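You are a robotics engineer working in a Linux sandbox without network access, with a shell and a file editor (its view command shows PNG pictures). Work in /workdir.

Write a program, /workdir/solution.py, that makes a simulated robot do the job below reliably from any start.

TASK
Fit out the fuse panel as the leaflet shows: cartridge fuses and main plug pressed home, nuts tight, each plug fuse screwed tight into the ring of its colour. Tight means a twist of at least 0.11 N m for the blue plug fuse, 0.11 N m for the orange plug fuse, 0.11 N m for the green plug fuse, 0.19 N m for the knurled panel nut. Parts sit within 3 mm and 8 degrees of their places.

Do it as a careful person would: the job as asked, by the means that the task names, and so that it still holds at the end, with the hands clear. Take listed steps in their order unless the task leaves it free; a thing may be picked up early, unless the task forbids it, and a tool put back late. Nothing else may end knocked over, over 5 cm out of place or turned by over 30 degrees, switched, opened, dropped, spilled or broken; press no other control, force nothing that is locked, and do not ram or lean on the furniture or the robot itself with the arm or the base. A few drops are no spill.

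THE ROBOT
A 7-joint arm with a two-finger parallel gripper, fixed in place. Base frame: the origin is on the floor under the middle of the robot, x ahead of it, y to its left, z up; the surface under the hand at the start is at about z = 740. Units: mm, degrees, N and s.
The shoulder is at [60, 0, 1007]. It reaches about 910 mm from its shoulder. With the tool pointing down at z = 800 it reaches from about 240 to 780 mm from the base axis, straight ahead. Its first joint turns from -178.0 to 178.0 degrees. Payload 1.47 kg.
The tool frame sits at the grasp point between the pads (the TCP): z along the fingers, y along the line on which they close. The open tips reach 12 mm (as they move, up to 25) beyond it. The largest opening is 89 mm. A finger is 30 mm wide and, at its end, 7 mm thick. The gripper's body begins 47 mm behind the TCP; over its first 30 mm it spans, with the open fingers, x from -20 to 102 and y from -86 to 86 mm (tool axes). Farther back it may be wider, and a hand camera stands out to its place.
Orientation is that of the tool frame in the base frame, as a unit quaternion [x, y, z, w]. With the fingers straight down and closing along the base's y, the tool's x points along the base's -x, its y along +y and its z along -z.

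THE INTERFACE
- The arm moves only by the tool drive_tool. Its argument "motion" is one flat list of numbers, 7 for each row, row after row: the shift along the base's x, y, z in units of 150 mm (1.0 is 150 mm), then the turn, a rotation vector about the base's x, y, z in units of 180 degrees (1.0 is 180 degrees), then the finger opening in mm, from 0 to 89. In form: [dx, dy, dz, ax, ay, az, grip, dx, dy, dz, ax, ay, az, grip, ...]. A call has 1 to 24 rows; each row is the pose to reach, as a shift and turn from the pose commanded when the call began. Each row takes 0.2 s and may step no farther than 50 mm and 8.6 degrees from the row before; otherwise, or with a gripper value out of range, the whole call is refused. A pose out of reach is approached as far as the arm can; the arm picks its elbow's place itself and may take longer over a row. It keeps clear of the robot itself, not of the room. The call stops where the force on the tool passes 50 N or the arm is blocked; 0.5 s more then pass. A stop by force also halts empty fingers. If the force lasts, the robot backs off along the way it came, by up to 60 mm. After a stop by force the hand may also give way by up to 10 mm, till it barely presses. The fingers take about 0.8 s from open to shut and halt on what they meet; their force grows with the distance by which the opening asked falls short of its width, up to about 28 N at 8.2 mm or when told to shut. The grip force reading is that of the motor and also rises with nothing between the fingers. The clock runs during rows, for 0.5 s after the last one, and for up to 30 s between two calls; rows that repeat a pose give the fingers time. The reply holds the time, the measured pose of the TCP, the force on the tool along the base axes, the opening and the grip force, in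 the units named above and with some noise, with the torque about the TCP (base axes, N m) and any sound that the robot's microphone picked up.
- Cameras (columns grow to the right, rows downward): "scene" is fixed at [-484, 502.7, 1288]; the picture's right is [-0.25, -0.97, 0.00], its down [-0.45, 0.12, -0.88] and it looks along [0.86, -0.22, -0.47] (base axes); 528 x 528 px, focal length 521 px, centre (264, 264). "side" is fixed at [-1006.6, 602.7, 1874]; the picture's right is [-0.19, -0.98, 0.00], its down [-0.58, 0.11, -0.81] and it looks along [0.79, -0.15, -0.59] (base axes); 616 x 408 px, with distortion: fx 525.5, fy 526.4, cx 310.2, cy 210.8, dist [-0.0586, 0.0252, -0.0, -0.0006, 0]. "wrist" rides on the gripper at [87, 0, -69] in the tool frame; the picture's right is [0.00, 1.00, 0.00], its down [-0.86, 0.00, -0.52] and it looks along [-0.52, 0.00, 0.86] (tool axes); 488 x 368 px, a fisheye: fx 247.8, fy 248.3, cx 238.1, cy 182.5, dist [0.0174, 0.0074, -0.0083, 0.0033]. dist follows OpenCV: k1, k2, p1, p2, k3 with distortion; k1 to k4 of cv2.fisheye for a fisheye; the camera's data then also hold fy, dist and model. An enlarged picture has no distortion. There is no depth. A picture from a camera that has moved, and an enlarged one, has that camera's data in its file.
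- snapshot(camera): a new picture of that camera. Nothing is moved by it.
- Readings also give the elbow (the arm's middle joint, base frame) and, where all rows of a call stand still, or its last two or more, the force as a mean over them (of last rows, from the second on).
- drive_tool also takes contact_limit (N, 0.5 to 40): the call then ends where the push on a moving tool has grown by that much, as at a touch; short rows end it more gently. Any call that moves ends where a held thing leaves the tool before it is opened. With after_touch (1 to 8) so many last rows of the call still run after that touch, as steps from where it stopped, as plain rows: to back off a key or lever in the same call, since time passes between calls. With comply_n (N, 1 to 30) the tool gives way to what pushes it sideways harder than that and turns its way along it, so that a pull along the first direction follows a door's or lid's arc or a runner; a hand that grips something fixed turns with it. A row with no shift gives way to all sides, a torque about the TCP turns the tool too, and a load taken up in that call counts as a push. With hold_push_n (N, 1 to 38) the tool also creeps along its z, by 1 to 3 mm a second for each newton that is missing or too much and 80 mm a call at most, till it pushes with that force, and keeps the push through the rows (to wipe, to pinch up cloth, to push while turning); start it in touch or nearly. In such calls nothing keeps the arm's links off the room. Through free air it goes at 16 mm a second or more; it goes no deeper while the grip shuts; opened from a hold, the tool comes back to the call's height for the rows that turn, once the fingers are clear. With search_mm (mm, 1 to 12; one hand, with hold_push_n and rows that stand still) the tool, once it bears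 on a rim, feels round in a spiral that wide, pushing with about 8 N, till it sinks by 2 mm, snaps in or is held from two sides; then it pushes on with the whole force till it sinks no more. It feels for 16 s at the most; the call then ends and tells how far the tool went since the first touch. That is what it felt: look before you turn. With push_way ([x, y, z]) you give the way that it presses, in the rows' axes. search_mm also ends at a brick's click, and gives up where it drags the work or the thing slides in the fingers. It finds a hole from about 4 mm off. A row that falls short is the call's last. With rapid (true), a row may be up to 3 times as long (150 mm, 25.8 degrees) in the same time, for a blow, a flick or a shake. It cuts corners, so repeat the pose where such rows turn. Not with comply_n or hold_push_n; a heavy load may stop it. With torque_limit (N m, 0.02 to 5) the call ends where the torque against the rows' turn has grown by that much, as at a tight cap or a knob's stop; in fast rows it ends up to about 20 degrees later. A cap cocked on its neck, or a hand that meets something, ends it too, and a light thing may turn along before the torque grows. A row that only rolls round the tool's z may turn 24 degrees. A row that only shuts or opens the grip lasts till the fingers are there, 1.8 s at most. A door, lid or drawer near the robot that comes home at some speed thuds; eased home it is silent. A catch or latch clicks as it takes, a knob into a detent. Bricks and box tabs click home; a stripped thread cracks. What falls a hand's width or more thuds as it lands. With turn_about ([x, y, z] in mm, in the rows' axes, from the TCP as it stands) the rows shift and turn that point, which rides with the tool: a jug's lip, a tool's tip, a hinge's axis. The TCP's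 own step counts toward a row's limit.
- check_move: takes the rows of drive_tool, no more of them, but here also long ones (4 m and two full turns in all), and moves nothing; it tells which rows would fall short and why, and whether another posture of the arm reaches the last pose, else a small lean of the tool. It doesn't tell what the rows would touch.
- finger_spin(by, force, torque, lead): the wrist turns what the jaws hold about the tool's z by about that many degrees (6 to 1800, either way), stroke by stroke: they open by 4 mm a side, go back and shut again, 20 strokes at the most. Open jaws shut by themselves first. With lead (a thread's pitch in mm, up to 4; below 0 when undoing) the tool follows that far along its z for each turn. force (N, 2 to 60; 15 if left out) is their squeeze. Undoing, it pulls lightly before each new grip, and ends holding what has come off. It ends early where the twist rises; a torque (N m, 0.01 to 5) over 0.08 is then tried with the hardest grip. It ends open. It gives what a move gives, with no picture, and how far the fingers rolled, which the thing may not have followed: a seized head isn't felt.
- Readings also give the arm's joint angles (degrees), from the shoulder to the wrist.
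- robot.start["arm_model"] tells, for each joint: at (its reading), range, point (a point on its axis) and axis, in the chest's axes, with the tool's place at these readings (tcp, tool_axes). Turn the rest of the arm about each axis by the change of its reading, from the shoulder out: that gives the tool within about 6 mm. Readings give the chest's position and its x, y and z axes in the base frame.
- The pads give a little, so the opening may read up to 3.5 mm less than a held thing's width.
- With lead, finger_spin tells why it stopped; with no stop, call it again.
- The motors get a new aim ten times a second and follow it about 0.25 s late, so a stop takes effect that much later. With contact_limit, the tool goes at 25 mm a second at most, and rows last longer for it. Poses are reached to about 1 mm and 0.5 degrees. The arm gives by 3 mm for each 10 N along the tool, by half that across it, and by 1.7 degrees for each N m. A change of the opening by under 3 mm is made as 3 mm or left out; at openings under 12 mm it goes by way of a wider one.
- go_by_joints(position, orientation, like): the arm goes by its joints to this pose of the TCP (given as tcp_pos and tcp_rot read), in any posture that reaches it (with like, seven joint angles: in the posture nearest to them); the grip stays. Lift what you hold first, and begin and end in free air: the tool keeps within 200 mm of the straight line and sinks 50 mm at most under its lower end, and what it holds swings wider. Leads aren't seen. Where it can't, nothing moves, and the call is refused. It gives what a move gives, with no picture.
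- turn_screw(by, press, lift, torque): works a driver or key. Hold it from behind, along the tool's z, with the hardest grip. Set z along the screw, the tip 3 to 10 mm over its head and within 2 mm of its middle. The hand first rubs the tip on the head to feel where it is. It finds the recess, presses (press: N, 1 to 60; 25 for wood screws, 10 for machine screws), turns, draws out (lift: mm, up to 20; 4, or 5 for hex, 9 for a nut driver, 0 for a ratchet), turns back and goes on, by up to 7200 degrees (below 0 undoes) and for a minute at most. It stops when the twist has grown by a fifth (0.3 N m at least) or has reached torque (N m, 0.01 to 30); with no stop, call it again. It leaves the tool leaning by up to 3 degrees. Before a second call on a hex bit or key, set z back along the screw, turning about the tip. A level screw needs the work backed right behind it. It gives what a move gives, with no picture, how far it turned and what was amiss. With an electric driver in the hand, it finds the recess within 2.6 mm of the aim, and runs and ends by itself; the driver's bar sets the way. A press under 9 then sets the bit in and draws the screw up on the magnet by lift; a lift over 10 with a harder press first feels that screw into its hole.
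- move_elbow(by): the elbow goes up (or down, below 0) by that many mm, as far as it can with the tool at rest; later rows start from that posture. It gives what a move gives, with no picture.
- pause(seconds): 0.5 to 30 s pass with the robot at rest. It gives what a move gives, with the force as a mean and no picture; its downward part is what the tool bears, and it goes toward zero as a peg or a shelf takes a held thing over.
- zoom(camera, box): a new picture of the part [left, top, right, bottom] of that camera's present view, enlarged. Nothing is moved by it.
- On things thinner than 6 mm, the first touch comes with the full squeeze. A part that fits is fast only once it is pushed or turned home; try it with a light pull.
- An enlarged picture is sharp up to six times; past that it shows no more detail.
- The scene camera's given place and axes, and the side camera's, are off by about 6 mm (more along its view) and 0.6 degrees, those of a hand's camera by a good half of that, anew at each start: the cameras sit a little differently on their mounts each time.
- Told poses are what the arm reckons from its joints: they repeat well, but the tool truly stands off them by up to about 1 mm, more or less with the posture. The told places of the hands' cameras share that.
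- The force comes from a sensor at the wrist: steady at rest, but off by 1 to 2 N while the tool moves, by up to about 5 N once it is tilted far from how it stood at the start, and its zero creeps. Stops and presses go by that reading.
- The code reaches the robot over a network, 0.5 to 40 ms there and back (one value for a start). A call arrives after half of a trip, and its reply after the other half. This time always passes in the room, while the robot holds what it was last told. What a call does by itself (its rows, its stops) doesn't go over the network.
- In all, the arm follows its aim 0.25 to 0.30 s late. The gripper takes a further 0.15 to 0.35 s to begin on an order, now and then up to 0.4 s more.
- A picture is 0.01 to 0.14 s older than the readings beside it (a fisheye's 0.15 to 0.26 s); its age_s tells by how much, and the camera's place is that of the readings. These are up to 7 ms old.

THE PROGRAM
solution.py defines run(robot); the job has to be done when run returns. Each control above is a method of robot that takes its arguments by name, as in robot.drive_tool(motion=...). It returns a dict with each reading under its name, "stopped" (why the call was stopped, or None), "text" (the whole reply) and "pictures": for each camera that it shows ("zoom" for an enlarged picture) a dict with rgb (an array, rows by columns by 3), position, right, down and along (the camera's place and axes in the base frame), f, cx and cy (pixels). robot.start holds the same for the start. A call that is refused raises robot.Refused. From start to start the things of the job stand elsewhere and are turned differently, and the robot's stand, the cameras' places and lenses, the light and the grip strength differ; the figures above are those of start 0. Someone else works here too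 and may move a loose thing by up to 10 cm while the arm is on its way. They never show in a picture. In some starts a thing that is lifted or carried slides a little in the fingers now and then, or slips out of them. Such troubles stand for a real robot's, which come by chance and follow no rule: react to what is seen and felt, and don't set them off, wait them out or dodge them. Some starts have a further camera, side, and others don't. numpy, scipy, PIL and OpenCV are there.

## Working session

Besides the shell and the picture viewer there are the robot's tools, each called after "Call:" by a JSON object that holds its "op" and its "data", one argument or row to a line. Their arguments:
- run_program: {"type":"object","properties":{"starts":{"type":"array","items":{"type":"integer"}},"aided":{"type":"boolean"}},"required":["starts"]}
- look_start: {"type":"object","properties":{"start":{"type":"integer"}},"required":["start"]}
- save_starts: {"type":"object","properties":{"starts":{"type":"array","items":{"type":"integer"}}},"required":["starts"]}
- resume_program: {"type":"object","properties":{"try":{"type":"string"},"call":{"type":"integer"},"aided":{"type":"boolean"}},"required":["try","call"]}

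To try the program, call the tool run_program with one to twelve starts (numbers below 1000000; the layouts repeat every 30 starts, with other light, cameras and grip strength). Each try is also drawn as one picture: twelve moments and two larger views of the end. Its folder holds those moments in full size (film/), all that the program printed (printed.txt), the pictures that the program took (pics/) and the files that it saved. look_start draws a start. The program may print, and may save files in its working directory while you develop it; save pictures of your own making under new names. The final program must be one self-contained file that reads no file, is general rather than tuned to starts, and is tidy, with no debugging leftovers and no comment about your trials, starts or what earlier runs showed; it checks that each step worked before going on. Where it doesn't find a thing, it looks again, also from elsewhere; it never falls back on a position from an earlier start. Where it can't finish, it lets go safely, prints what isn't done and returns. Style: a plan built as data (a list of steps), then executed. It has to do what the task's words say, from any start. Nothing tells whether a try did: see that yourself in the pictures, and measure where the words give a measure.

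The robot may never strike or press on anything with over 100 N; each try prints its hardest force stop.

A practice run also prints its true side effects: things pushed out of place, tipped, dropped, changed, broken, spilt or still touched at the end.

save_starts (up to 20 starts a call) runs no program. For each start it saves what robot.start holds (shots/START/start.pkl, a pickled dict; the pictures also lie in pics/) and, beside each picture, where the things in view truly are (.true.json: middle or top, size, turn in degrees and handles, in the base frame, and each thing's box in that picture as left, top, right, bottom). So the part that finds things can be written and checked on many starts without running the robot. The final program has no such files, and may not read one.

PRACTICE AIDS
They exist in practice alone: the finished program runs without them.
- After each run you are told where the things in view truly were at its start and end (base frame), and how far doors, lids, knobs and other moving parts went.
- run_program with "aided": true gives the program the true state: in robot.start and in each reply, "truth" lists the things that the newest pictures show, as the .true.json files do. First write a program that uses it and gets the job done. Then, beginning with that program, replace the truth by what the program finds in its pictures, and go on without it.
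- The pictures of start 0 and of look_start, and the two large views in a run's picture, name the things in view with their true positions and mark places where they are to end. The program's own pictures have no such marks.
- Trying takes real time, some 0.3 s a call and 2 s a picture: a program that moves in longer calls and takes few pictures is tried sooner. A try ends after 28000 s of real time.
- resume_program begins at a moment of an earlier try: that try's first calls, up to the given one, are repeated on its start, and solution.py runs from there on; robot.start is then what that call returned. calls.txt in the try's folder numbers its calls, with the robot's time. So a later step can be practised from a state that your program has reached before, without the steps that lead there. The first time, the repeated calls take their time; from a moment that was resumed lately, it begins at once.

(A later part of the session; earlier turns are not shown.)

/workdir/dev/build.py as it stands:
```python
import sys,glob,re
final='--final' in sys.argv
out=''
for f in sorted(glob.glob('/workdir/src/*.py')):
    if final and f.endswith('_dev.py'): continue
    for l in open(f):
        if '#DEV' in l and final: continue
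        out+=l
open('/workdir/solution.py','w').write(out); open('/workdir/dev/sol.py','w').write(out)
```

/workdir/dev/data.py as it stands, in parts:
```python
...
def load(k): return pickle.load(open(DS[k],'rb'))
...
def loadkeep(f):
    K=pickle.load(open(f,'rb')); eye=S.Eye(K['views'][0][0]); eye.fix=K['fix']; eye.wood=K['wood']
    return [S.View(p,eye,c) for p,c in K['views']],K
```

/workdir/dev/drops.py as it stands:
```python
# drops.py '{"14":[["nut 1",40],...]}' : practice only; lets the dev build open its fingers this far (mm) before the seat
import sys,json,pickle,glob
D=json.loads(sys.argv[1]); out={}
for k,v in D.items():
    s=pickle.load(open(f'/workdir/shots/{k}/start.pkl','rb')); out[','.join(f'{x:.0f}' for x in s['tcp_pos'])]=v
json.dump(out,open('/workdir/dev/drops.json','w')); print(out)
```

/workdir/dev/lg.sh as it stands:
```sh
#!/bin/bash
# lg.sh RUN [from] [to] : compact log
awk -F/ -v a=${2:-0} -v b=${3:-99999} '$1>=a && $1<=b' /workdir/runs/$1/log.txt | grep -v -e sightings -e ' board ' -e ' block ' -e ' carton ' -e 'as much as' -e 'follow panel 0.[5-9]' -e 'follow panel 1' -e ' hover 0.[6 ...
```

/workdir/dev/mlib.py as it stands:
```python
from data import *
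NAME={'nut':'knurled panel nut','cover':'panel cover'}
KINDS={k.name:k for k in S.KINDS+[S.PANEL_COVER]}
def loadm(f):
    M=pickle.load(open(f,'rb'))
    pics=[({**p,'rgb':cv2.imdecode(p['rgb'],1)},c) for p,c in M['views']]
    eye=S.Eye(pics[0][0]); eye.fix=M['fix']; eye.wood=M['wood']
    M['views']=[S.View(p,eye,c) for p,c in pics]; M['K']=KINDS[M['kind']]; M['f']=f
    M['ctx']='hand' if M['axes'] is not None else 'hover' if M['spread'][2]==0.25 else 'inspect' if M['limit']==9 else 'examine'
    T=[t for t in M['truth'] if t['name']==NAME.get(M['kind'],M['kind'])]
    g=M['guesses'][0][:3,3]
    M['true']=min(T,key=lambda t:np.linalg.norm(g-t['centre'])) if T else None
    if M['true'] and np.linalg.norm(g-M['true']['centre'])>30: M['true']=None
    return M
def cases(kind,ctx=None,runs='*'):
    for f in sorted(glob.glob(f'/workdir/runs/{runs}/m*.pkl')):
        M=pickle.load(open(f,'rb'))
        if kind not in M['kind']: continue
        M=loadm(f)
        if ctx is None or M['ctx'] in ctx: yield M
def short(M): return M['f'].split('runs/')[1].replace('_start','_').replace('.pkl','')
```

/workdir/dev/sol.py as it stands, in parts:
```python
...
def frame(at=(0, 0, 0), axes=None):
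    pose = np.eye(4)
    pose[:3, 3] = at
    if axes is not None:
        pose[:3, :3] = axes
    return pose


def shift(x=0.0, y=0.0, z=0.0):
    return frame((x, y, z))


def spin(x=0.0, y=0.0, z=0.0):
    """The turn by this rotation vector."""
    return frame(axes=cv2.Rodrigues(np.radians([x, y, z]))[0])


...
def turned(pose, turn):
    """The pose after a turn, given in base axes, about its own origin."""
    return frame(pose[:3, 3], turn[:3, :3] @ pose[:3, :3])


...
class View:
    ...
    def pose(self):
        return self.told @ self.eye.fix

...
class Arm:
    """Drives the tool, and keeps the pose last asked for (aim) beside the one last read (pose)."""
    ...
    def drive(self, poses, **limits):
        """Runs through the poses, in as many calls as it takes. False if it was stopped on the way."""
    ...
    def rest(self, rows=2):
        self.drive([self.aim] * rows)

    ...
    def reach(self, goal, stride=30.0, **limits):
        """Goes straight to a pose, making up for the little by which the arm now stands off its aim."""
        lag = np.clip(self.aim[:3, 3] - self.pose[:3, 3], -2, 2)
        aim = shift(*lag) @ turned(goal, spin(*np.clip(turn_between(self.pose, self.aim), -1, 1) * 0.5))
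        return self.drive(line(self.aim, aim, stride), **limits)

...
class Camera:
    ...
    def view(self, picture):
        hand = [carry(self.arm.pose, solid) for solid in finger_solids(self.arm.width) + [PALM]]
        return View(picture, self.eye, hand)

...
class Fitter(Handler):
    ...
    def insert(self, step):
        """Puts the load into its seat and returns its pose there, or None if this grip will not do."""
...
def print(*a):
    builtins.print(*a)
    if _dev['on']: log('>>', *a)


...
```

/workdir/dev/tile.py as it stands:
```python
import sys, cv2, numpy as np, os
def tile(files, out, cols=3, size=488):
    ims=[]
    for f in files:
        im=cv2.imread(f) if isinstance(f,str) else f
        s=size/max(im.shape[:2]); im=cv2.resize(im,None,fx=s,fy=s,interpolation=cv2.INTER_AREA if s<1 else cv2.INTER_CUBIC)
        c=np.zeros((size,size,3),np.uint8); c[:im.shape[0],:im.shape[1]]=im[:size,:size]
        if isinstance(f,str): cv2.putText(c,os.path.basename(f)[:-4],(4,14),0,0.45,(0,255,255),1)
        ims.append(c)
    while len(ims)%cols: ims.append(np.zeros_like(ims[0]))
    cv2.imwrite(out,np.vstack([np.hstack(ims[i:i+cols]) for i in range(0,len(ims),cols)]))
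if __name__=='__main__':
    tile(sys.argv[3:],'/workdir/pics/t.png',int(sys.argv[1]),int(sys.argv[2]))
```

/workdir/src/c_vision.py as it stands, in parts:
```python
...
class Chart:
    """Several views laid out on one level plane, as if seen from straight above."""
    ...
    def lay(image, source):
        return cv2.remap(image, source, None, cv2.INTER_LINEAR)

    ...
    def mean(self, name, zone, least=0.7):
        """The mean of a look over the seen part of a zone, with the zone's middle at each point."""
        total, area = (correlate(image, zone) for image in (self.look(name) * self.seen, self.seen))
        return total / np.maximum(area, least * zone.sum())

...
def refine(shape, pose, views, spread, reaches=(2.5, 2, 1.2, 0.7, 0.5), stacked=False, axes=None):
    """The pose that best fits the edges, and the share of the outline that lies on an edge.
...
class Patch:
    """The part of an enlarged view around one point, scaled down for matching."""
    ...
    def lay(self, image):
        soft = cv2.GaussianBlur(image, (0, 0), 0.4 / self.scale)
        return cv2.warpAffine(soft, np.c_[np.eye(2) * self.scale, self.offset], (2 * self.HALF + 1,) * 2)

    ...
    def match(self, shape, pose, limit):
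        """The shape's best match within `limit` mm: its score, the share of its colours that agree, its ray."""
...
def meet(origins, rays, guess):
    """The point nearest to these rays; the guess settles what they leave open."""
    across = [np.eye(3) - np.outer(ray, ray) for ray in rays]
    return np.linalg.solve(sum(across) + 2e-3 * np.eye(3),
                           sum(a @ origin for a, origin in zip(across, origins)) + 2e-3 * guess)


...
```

```bash
cd /workdir; python3 dev/drops.py '{}'; python3 dev/build.py; cat > /tmp/exp.py <<'E'

def run(robot):
    arm = Arm(robot); arm.opening = 0
    P = builtins.print
    home = arm.pose
    def say(tag):
        r = arm.reply
        known = ('t', 'tcp_pos', 'tcp_rot', 'contact_force', 'moment', 'width', 'grasp_force', 'joint angles', 'elbow', 'chest position', 'chest axes', "joints allow a turn about the tool's z of")
        P(tag, r['t'], (arm.pose - home)[:3, 3], arm.force, r['width'], [l[:220] for l in r['text'].split('\n') if l.split(':')[0] not in known and not l.startswith(('truth', 'stops so', 'mean f'))])
    for off in ((0, 0), (2, 0), (0, -3), (-1.5, 1.5)):
        arm.reach(shift(*off, 7) @ home, 8); arm.reach(shift(*off, 3) @ home, 8); arm.reach(shift(*off, 0) @ home, 8); say('over')
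        arm.drive([arm.aim] * 2, hold_push_n=4, search_mm=4, push_way=[0, 0, -1]); arm.aim = arm.pose; say('search')
        arm.rest(); say('rest')
        if off != (-1.5, 1.5): arm.reach(shift(z=6) @ arm.pose, 4); say('up')
    base = arm.pose
    for n in range(4):
        arm.reach(shift(z=3) @ base, 1.5); arm.rest(); say('pull %d' % (n * 60))
        arm.reach(shift(z=-0.5) @ base, 1.5); say('down')
        start = frame(arm.pose[:3, 3], arm.aim[:3, :3])
        arm.drive([turned(start, spin(z=-7.5 * k)) for k in range(1, 9)]); say('turn')
        base = arm.pose
E
cat dev/sol.py /tmp/exp.py > solution.py
```

```text
{}
```

Call:
{"op": "resume_program", "data": {
  "try": "015_start16",
  "call": 319,
  "aided": true
}}

```text
start 16: the program ran to its end; ended at 600 s after 39 calls; force stops 0; side effects: fp nut0 is still touched; picture: runs/016_start16/film.png
truly, at the start (base frame, mm): panel cover middle [418.0, 224.0, 751.0], turned -43.0 degrees; cartridge fuse middle [271.0, 425.0, 761.0], turned -44.0 degrees; cartridge fuse middle [304.0, 460.0, 761.0], turned -44.0 degrees; knurled panel nut middle [259.0, 488.0, 755.0], turned -60.0 degrees; knurled panel nut middle [205.0, 430.0, 755.0], turned -10.0 degrees; blue plug fuse middle [617.0, 3.0, 758.0], turned 40.0 degrees; orange plug fuse middle [681.0, 205.0, 759.0], turned 52.0 degrees; green plug fuse middle [739.0, 100.0, 759.0], turned 126.0 degrees; blue plug fuse middle [745.0, 300.0, 758.0], turned -28.0 degrees; main plug middle [248.0, 574.0, 762.0], turned -152.0 degrees; drilled fuse block middle [658.0, 120.0, 751.0], turned -45.0 degrees
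truly, at the end (base frame, mm): panel cover middle [533.0, 347.0, 785.0], turned -46.0 degrees; cartridge fuse middle [446.0, 399.0, 763.0], turned 134.0 degrees; cartridge fuse middle [484.0, 435.0, 763.0], turned -46.0 degrees; knurled panel nut middle [631.0, 258.0, 789.0], turned -149.0 degrees; knurled panel nut middle [437.0, 446.0, 784.0], turned 129.0 degrees; blue plug fuse middle [617.0, 3.0, 758.0], turned 40.0 degrees; orange plug fuse middle [681.0, 205.0, 759.0], turned 52.0 degrees; green plug fuse middle [739.0, 100.0, 759.0], turned 126.0 degrees; blue plug fuse middle [745.0, 300.0, 758.0], turned -28.0 degrees; main plug middle [248.0, 574.0, 762.0], turned -152.0 degrees; fuse panel middle [532.0, 347.0, 763.0], turned -46.0 degrees; drilled fuse block middle [658.0, 120.0, 751.0], turned -45.0 degrees; fuse panel leaflet middle [618.0, 591.0, 873.0], turned -35.0 degrees; fuse parts board middle [291.0, 446.0, 752.0], turned -44.0 degrees
truly, parts that move: green mailer right inner wall turns from 90 (shut) to 0 (open) degrees: -0 at the start, -0 to -0 on the way, -0 at the end
over 517.4 [-0.2  0.   0. ] [ 0.6 -0.3 -0.3] 23.6 []
search 534.9 [ 0.3  0.3 -4.3] [ 8.2  1.  -2.3] 23.2 ['the tool went since the first touch: [-0.2, -0.2, -0.3]']
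rest 535.9 [ 0.3  0.3 -4.3] [ 8.   0.9 -2.2] 23.2 []
up 536.9 [-2.3 -1.1 -0.9] [ 1.  -0.9 -0.1] 23.2 []
over 539.3 [ 1.5  0.  -0.3] [ 1.2 -0.7 -0.5] 23.2 []
search 546.8 [-1.2 -1.6 -4.7] [ 1.8 -0.8  0.2] 23.2 ['the tool went since the first touch: [-3.0, -1.8, -2.7]', 'stopped in row 2: it sank and bears again, or is held from two sides; the commanded pose is now the measured one']
rest 547.7 [-1.2 -1.6 -4.7] [ 1.2 -0.8  0.2] 23.2 []
up 548.6 [-1.4 -1.6  1.2] [ 0.9 -0.8 -0.7] 23.2 []
over 550.9 [-0.3 -2.9 -0.1] [ 1.1 -0.7 -0.7] 23.2 []
search 568.4 [-4.1 -4.7 -4. ] [ 4.6  1.1 -0.4] 23.2 ['the tool went since the first touch: [-3.4, -2.7, 0.1]']
rest 569.4 [-4.1 -4.7 -4. ] [ 4.5  1.  -0.4] 23.2 []
up 570.3 [-5.5 -5.4  0.5] [ 0.9 -0.7 -0.6] 23.2 []
over 572.7 [-1.3  1.2  0.3] [ 0.9 -0.6  0. ] 23.2 []
search 578.9 [-1.1  5.3 -7.3] [ 0.9 -0.6  1. ] 23.2 ['the tool went since the first touch: [0.0, 3.9, -5.1]', 'stopped in row 2: it sank and bears again, or is held from two sides; the commanded pose is now the measured one']
rest 579.8 [-1.1  5.3 -7.3] [ 0.6 -1.2  0.7] 23.2 []
pull 0 581.6 [-1.2  5.5 -4.8] [ 0.7 -0.7 -0.4] 23.2 []
down 582.8 [-1.4  5.5 -7.1] [ 1.  -0.7  0.3] 23.2 []
turn 584.9 [-1.6  5.5 -7. ] [ 1.2 -0.7 -0.2] 23.2 []
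pull 60 586.7 [-1.   6.2 -4.1] [ 1.2 -0.8 -0.1] 23.2 []
down 587.9 [-2.   5.1 -7.6] [ 0.9 -0.8  0.6] 23.2 []
turn 590.0 [-2.   4.9 -7.3] [ 0.9 -0.5  0.1] 23.2 []
pull 120 591.8 [-2.1  5.1 -4.4] [ 0.8 -0.9 -0.5] 23.2 []
down 593.1 [-1.7  5.5 -7.3] [ 1.5 -0.9  1.1] 23.2 []
turn 595.2 [-1.5  5.8 -5.9] [ 0.5 -1.1  2.5] 23.2 []
pull 180 597.0 [-1.8  5.8 -3.9] [ 0.8 -0.9 -0.5] 23.2 []
down 598.0 [-1.6  5.9 -5.9] [-0.2 -1.5  2. ] 23.2 []
turn 600.1 [-1.3  6.  -6.2] [ 1.2 -0.8 -0.5] 23.2 []
```

```bash
cd /workdir; python3 - <<'E'
s=open('/tmp/exp.py').read()
a=s.index("    for off in"); b=s.index("    base = arm.pose")
s=s[:a]+s[b:].replace('range(4)','range(7)')
open('/tmp/exp.py','w').write(s)
E
cat dev/sol.py /tmp/exp.py > solution.py
```

```text
(no output)
```

Call:
{"op": "resume_program", "data": {
  "try": "015_start16",
  "call": 320,
  "aided": false
}}

```text
start 16: the program ran to its end; ended at 550 s after 28 calls; force stops 0; side effects: fp nut0 is still touched; picture: runs/017_start16/film.png
truly, at the start (base frame, mm): panel cover middle [418.0, 224.0, 751.0], turned -43.0 degrees; cartridge fuse middle [271.0, 425.0, 761.0], turned -44.0 degrees; cartridge fuse middle [304.0, 460.0, 761.0], turned -44.0 degrees; knurled panel nut middle [259.0, 488.0, 755.0], turned -60.0 degrees; knurled panel nut middle [205.0, 430.0, 755.0], turned -10.0 degrees; blue plug fuse middle [617.0, 3.0, 758.0], turned 40.0 degrees; orange plug fuse middle [681.0, 205.0, 759.0], turned 52.0 degrees; green plug fuse middle [739.0, 100.0, 759.0], turned 126.0 degrees; blue plug fuse middle [745.0, 300.0, 758.0], turned -28.0 degrees; main plug middle [248.0, 574.0, 762.0], turned -152.0 degrees; drilled fuse block middle [658.0, 120.0, 751.0], turned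 -45.0 degrees
truly, at the end (base frame, mm): panel cover middle [534.0, 349.0, 785.0], turned -45.0 degrees; knurled panel nut middle [630.0, 252.0, 790.0], turned 100.0 degrees; knurled panel nut middle [437.0, 446.0, 784.0], turned 130.0 degrees; blue plug fuse middle [617.0, 3.0, 758.0], turned 40.0 degrees; orange plug fuse middle [681.0, 205.0, 759.0], turned 52.0 degrees; green plug fuse middle [739.0, 100.0, 759.0], turned 126.0 degrees; blue plug fuse middle [745.0, 300.0, 758.0], turned -28.0 degrees; main plug middle [248.0, 574.0, 762.0], turned -152.0 degrees; fuse panel middle [534.0, 349.0, 763.0], turned -45.0 degrees; drilled fuse block middle [658.0, 120.0, 751.0], turned -45.0 degrees; fuse panel leaflet middle [618.0, 591.0, 873.0], turned -35.0 degrees; fuse parts board middle [291.0, 446.0, 752.0], turned -44.0 degrees
pull 0 518.6 [0.4 0.3 3. ] [ 0.6 -0.5 -0.1] 23.6 []
down 519.8 [-0.2 -0.4  0.1] [ 1.1 -0.3  0.2] 23.6 []
turn 521.9 [ 0.  -1.1 -0.1] [-1.3 -2.2  0.7] 23.2 []
pull 60 523.7 [ 0.  -1.  -0.1] [ 0.1 -3.1 -6.7] 23.2 []
down 524.7 [ 0.  -1.  -0.1] [-0.9 -3.6 -5.1] 23.2 []
turn 526.8 [-0.8 -1.4 -0.2] [-4.2 -4.1 -1.3] 23.2 []
pull 120 528.6 [-0.8 -1.4 -0.2] [-1.4 -3.1 -5.9] 23.2 []
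down 529.5 [-0.8 -1.4 -0.2] [-2.  -3.5 -4.3] 23.2 []
turn 531.7 [-1.4 -1.  -0.1] [-2.5 -3.2 -1.9] 23.2 []
pull 180 533.5 [-1.4 -1.1 -0.1] [-1.6  0.  -8.3] 23.2 []
down 534.2 [-1.4 -1.1 -0.1] [-2.8 -0.5 -6.5] 23.2 []
turn 536.4 [-1.3 -0.1 -0.4] [-3.3 -0.7 -3.6] 23.2 []
pull 240 538.2 [-1.3 -0.1 -0.4] [-0.3  1.7 -8.6] 23.2 []
down 539.1 [-1.4 -0.1 -0.3] [-0.5  2.1 -6.9] 23.2 []
turn 541.2 [-0.5  0.  -0.4] [-1.1 -1.1 -1.1] 23.2 []
pull 300 543.1 [-0.5  0.  -0.3] [ 1.5 -0.4 -8.2] 23.2 []
down 544.0 [-0.5  0.  -0.3] [ 2.2  1.3 -6.9] 23.2 []
turn 546.1 [-0.4 -1.2  0. ] [-1.1 -4.3 -0.9] 23.2 ['out of reach, approached as far as the arm can: row 8 (row 8: joint 7 at its end (1 is at the shoulder); short by 0.0 mm and 9.0 degrees)']
pull 360 548.0 [-0.5 -1.1  0.1] [ 3.  -3.3 -5.9] 23.2 []
down 548.9 [-0.4 -1.1  0.1] [ 1.4 -3.8 -2.9] 23.2 []
turn 549.6 [-0.5 -1.1  0.1] [ 1.6 -3.3 -2.9] 23.2 ['out of reach, approached as far as the arm can: row 1 (row 1: joint 7 at its end (1 is at the shoulder); short by 1.0 mm and 7.0 degrees)']
```

```bash
cd /workdir; cat > dev/h2.py <<'E'
from data import *
ims=[]
for run in ('015_start16','015_start17'):
    f=sorted(glob.glob(f'/workdir/runs/{run}/k*_survey.pkl'))[-1]
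    views,K=loadkeep(f)
    ch=S.Chart(views,K['panel']@S.shift(z=44),(200,90),0.7)
    for k in (2,3):
        im=ch.lay(views[k].picture['rgb'][:,:,::-1].copy(),ch.sources[k]); ims.append(im[::-1])
cv2.imwrite('/workdir/pics/t.png',np.vstack([np.hstack(ims[:2]),np.hstack(ims[2:])]))
E
cd dev; python3 h2.py
```

```text
(no output)
```

View /workdir/pics/t.png

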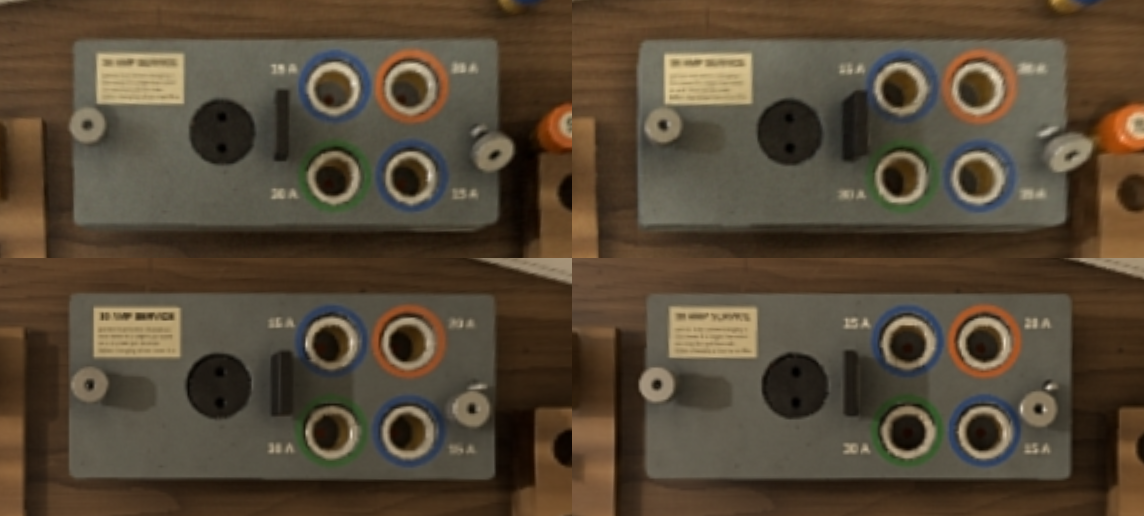

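```bash
cd /workdir; grep -h -E 'left the tool' runs/01[345]*/log.txt | wc -l; grep -E -B1 'left the tool' runs/01[345]*/trace.txt | grep -v '  ! ' | grep 'left the' | sed -e 's/runs.//' -e 's/lag.*stopped in row/row/' | cut -c1-130; bash dev/lg.sh 015_start14 | grep -v ' cover ' | sed -n '5,32p' | cut -c1-140; ls runs/015_start14/*fuse.jpg | tail -3; ls runs/015_start1[58]/film | head -20
```

```text
8
013_start1/trace.txt:    137.3 22  p [641.4 146.1 819.7] row 22: the held thing left the tool; the commanded pose is now the measu
013_start1/trace.txt:137/174 >> cartridge fuse 2: the arm did not get there (stopped in row 22: the held thing left the tool; the 
014_start3/trace.txt:    181.1 3 {'contact_limit': 9} p [376.1 187.  801.3] row 3: the held thing left the tool; the commanded pos
015_start16/trace.txt:    619.0 1  p [629.3 251.4 825.8] row 1: the held thing left the tool; the commanded pose is now the measur
015_start19/trace.txt:    136.5 20  p [285.7 611.6 848.7] row 8: the held thing left the tool; the commanded pose is now the measu
015_start19/trace.txt:    244.4 10  p [393.4 415.7 831. ] row 4: the held thing left the tool; the commanded pose is now the measu
015_start19/trace.txt:244/307 >> cover: the arm did not get there (stopped in row 4: the held thing left the tool; the commanded p
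015_start19/trace.txt:    505.3 3 {'contact_limit': 9} p [161.1 704.2 793.5] row 2: the held thing left the tool; the commanded po
56 calibrated 0.84 [2.66 1.43 -0.23 0.02 0.27 0.04] [392.08 420.77 740.22] -44.95
71 examine cartridge fuse 0.99 at [-249.4 -56. 20.2] tilt 89.8 err [0.3 -0.2 -0.6] t8
75 examine cartridge fuse 0.94 at [-250. -56.3 21.2] tilt 90.0 err [-0.3 0. 0.5] t8
75 grip cost -2.09 onward -3.74 width 13.70 gap 16 pitch 90.00 posture [494.41 -56.82 0.02 0.01]
91 TEST DROP at [-121.5 12.1 86.2] tilt 90.0 err [138.9 -42.6 65.4] t8
94 >> cartridge fuse 1: test drop
94 ===== cartridge fuse 1 1
128 inspect 0.00 at [-103.4 27.5 24.5] tilt 90.0 err [29.4 3.8 0.8] t38
131 examine cartridge fuse 0.97 at [-250.2 -103.6 19.9] tilt 89.8 err [-0.1 -0.4 -0.8] t8
135 examine cartridge fuse 0.96 at [-250.5 -103.7 20.4] tilt 89.8 err [-0.4 -0.2 -0.4] t8
135 grip cost -2.05 onward -3.76 width 13.70 gap 16 pitch 90.00 posture [455.21 -53.93 0.19 0.15]
152 in hand cartridge fuse 0.98 [0.12 -0.4 -0.2 0. 0.04 0.16] held [0.12 -0.4 22.11] at [-96.3 25.4 56.8] tilt 90.2 err [0. -0.6 -0.] t9
157 felt [0. 0.] height 5.52 side [-0.53 0.37] [-0.53 0.07] [0. -0.1 -0.3]
170 ! ['heard: snap']
171 pressed 15 height -0.63 snaps 1
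181 inspect 0.77 at [-97.5 26.2 23.3] tilt 90.2 err [-0.8 0.2 0.5] t20
181 sits 0.87 0.34 0.33
181 ===== cartridge fuse 2 0
183 examine cartridge fuse 0.94 at [-120.6 3.5 24.3] tilt 108.4 err [-0.2 -0.6 0.6] t38
187 examine cartridge fuse 0.88 at [-120.9 3.9 24.8] tilt 108.3 err [-0.2 -0.1 1.] t38
187 >> cartridge fuse 2: the cartridge fuse cannot be gripped where it lies
187 ===== cartridge fuse 2 1
223 inspect 0.00 at [-102.9 -25.1 23.3] tilt 89.8 err [-7. -33.6 -0.5] t38
226 examine cartridge fuse 0.88 at [-121.1 3.2 24.3] tilt 71.7 err [0.1 -0.7 0.6] t38
230 examine cartridge fuse 0.80 at [-121.7 3.4 25.1] tilt 108.5 err [-0.2 -0.1 1.3] t38
230 >> cartridge fuse 2: the cartridge fuse cannot be gripped where it lies
230 ===== cartridge fuse 2 2
266 inspect 0.00 at [-102.5 -25.2 23.] tilt 89.9 err [-6.9 -33.6 -0.7] t38
runs/015_start14/d053_433_fuse.jpg
runs/015_start14/d054_436_fuse.jpg
runs/015_start14/d055_439_fuse.jpg
runs/015_start15/film:
00_0s.png
01_24s.png
02_44s.png
03_72s.png
04_91s.png
05_108s.png
06_129s.png
07_157s.png
08_188s.png
09_223s.png
10_264s.png
11_302s.png

runs/015_start18/film:
00_0s.png
01_24s.png
02_44s.png
03_72s.png
04_90s.png
```

```bash
cd /workdir; python3 - <<'E'
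import sys; sys.path.insert(0,'dev')
from data import *
ims=[cv2.resize(cv2.imread('runs/015_start14/d055_439_fuse.jpg'),(976,488))]
row=[]
for s in (15,18):
    f=sorted(glob.glob(f'runs/015_start{s}/pics/*wrist.png'))[-3]; row.append(cv2.imread(f))
ims.append(np.hstack(row))
cv2.imwrite('pics/t.png',np.vstack(ims))
E
bash dev/lg.sh 015_start18 200 260 | cut -c1-140; bash dev/lg.sh 015_start15 200 260 | cut -c1-140
```

```text
214 follow panel 0.30 [0.31 -0.61 0.49 0.1 0.1 -0.29]
214 search panel 0.14 [712.77 108.78 770.75]
214 >> cover: the panel is not to be seen
214 ===== cover 2
229 follow panel 0.38 [0.52 -2.64 0.48 -0.46 0.03 -0.18]
229 search panel 0.14 [693.11 71.94 770.75]
229 >> cover: the panel is not to be seen
229 ===== cover 3
245 follow panel 0.31 [0.93 0.32 -0.06 0.24 -0.02 -0.39]
245 search panel 0.14 [715.59 111.62 770.75]
245 >> cover: the panel is not to be seen
245 ===== cover 4
260 follow panel 0.28 [0.59 -0.37 0.17 0.1 -0.05 -0.01]
260 search panel 0.14 [712.77 108.78 770.75]
260 >> cover: the panel is not to be seen
260 ===== cover 5
212 follow panel 0.36 [0.54 -0.1 0.28 -0.04 -0.04 0.06]
212 search panel 0.11 [309.91 205.68 769.85]
212 >> cover: the panel is not to be seen
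212 ===== cover 2
228 follow panel 0.30 [0.38 -0.72 0.33 -0.15 -0.05 0.03]
228 search panel 0.10 [686.05 162.92 769.85]
228 >> cover: the panel is not to be seen
228 ===== cover 3
245 follow panel 0.37 [0.31 0.11 -0.12 -0.04 0.04 0.06]
245 search panel 0.11 [490.84 109.35 769.85]
245 >> cover: the panel is not to be seen
245 ===== cover 4
```

View /workdir/pics/t.png

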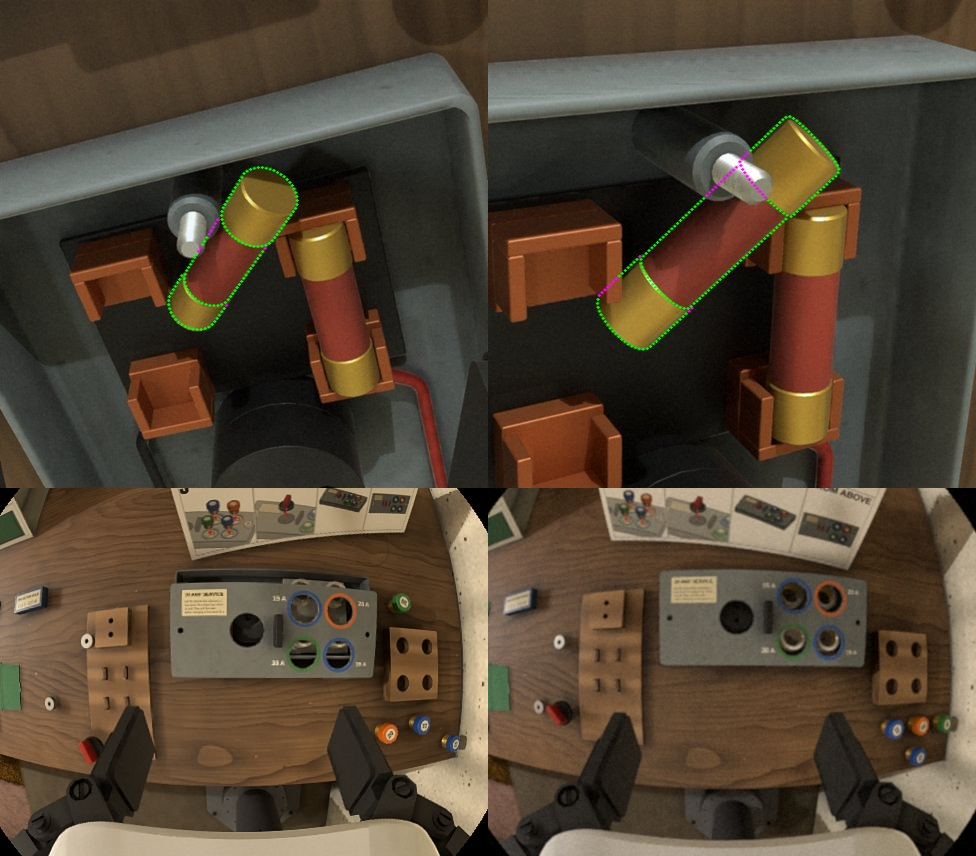

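```bash
cd /workdir; cat > dev/h3.py <<'E'
from mlib import *
import sys
from multiprocessing import Pool
def rec(shape, guesses, views, limit, spread, axes):
    point = guesses[0][:3, 3]
    patches = [S.Patch(view, point) for view in views]
    origins = [view.pose[:3, 3] for view in views]
    rough = []
    for guess in guesses:
        scores, _, rays = zip(*[patch.match(shape, guess, limit) for patch in patches])
        rough.append((sum(scores), S.frame(S.meet(origins, rays, point), guess[:3, :3])))
    fine = []
    for pose in guesses[:1] + [pose for _, pose in sorted(rough, key=lambda entry: -entry[0])[:4]]:
        pose, fit = S.refine(shape, pose, views, spread, (3, 2.5, 2, 1.2, 0.7, 0.5), True, axes)
        scores, shares, _ = zip(*[patch.match(shape, pose, 0.8) for patch in patches])
        fine.append((max(sum(scores), 1) * fit, pose, fit , np.mean(shares)))
    return max(fine, key=lambda entry: entry[0])[1:]
def one(f):
    cv2.setNumThreads(1)
    M=loadm(f)
    if M['kind']=='cover': return None
    shape=M['shape']
    if len(shape)==len(M['K'].shape): shape=M['K'].shape
    else: shape=M['K'].shape[-len(shape):]
    pose,fit,share=rec(shape,M['guesses'],M['views'],M['limit'],M['spread'],M['axes'])
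    T=[t for t in M['truth'] if t['name']==NAME.get(M['kind'],M['kind'])]
    err=min([np.linalg.norm(pose[:3,3]-t['centre']) for t in T],default=99)
    return short(M),M['kind'].split()[-1] if 'plug fuse' not in M['kind'] else 'pfuse',M['ctx'],len(M['views']),fit,float(share),err,len(M['guesses'])
if __name__=='__main__':
    fs=sorted(glob.glob('/workdir/runs/01[345]*/m*.pkl'))
    with Pool(2) as p: R=[r for r in p.map(one,fs,8) if r]
    pickle.dump(R,open(sys.argv[1],'wb')); print(len(R))
E
python3 dev/build.py; cd dev; time OMP_NUM_THREADS=1 python3 h3.py /tmp/R0.pkl
```

```text
988
real	3m38.008s
user	6m56.175s
sys	0m11.097s
```

```bash
cd /workdir; cat > dev/h4.py <<'E'
import pickle,sys,numpy as np
R=pickle.load(open(sys.argv[1],'rb'))
np.set_printoptions(precision=2,suppress=True,linewidth=200)
for k in ('fuse','nut','pfuse','plug'):
    for c in ('examine','hover','hand','inspect'):
        P=np.array([r[4:6] for r in R if r[1]==k and r[2]==c and r[6]<4.5])
        if len(P): print(k,c,len(P),'fit',np.percentile(P[:,0],[0,5,50]),'share',np.percentile(P[:,1],[0,5,50]))
    N=sorted([r for r in R if r[1]==k and r[6]>=4.5],key=lambda r:-r[4])
    print('  neg',len(N),[(r[0][2:].replace('/m',':'),r[2][:2],r[3],round(float(r[4]),2),round(r[5],2),int(r[6])) for r in N[:9]])
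E
python3 dev/h4.py /tmp/R0.pkl
```

```text
fuse examine 116 fit [0.54 0.55 0.94] share [0.12 0.13 0.78]
fuse hover 42 fit [0.95 0.96 0.98] share [0.71 0.73 0.78]
fuse hand 39 fit [0.86 0.9  0.97] share [0.78 0.79 0.83]
fuse inspect 39 fit [0.63 0.72 0.78] share [0.69 0.7  0.72]
  neg 14 [('3_1:039', 'in', 2, 0.05, -0.65, 38), ('3_1:017', 'in', 2, 0.05, -0.65, 38), ('5_19:017', 'in', 2, 0.04, -0.68, 49), ('3_1:023', 'in', 2, 0.03, -0.67, 36), ('5_14:041', 'in', 2, 0.03, -0.68, 34), ('3_1:045', 'in', 2, 0.03, -0.68, 36), ('5_14:035', 'in', 2, 0.03, -0.69, 34), ('5_14:023', 'in', 2, 0.03, -0.69, 34), ('5_14:053', 'in', 2, 0.03, -0.69, 34)]
nut examine 75 fit [0.37 0.68 0.88] share [0.3  0.65 0.76]
nut hover 34 fit [0.76 0.8  0.9 ] share [0.51 0.58 0.76]
nut hand 40 fit [0.54 0.64 0.73] share [0.05 0.14 0.56]
nut inspect 30 fit [0.74 0.82 0.88] share [0.55 0.57 0.62]
  neg 98 [('5_17:057', 'ex', 1, 0.76, 0.43, 245), ('4_11:033', 'ex', 1, 0.71, 0.8, 7), ('4_11:034', 'ex', 1, 0.71, 0.8, 7), ('5_17:073', 'ex', 1, 0.64, 0.23, 240), ('5_16:103', 'ex', 1, 0.57, 0.43, 255), ('5_16:066', 'ex', 1, 0.57, 0.32, 254), ('5_16:104', 'ex', 1, 0.56, 0.42, 259), ('5_16:080', 'ex', 1, 0.55, 0.24, 210), ('5_16:108', 'ex', 1, 0.49, 0.21, 180)]
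pfuse examine 122 fit [0.62 0.67 0.94] share [0.62 0.72 0.81]
pfuse hover 59 fit [0.73 0.86 0.94] share [0.33 0.65 0.81]
pfuse hand 67 fit [0.46 0.52 0.82] share [0.43 0.49 0.72]
pfuse inspect 57 fit [0.45 0.59 0.7 ] share [0.43 0.65 0.78]
  neg 9 [('5_19:077', 'ex', 1, 0.82, 0.71, 4), ('4_11:069', 'ex', 1, 0.78, 0.62, 7), ('3_7:078', 'ha', 1, 0.58, 0.74, 6), ('3_7:081', 'ha', 1, 0.55, 0.69, 7), ('3_7:068', 'ex', 1, 0.34, 0.0, 4), ('3_7:090', 'in', 2, 0.21, -0.34, 127), ('5_19:076', 'ex', 1, 0.2, 0.05, 10), ('3_7:062', 'ex', 1, 0.18, -0.39, 8), ('5_19:075', 'in', 2, 0.15, -0.42, 88)]
plug examine 64 fit [0.48 0.64 0.86] share [0.36 0.4  0.71]
plug hover 25 fit [0.73 0.82 0.89] share [-0.08 -0.08  0.55]
plug hand 24 fit [0.52 0.53 0.84] share [0.06 0.08 0.69]
plug inspect 14 fit [0.39 0.5  0.65] share [0.57 0.59 0.67]
  neg 20 [('3_9:081', 'ex', 1, 0.52, 0.09, 19), ('3_9:093', 'ex', 1, 0.44, 0.57, 6), ('3_6:085', 'ex', 1, 0.43, 0.09, 20), ('3_0:075', 'ex', 2, 0.43, -0.03, 56), ('3_0:076', 'ex', 2, 0.43, -0.03, 56), ('3_0:085', 'ex', 1, 0.4, 0.55, 6), ('5_19:144', 'in', 2, 0.27, -0.07, 356), ('5_19:123', 'in', 2, 0.26, -0.05, 356), ('3_0:084', 'in', 2, 0.25, -0.38, 332)]
```

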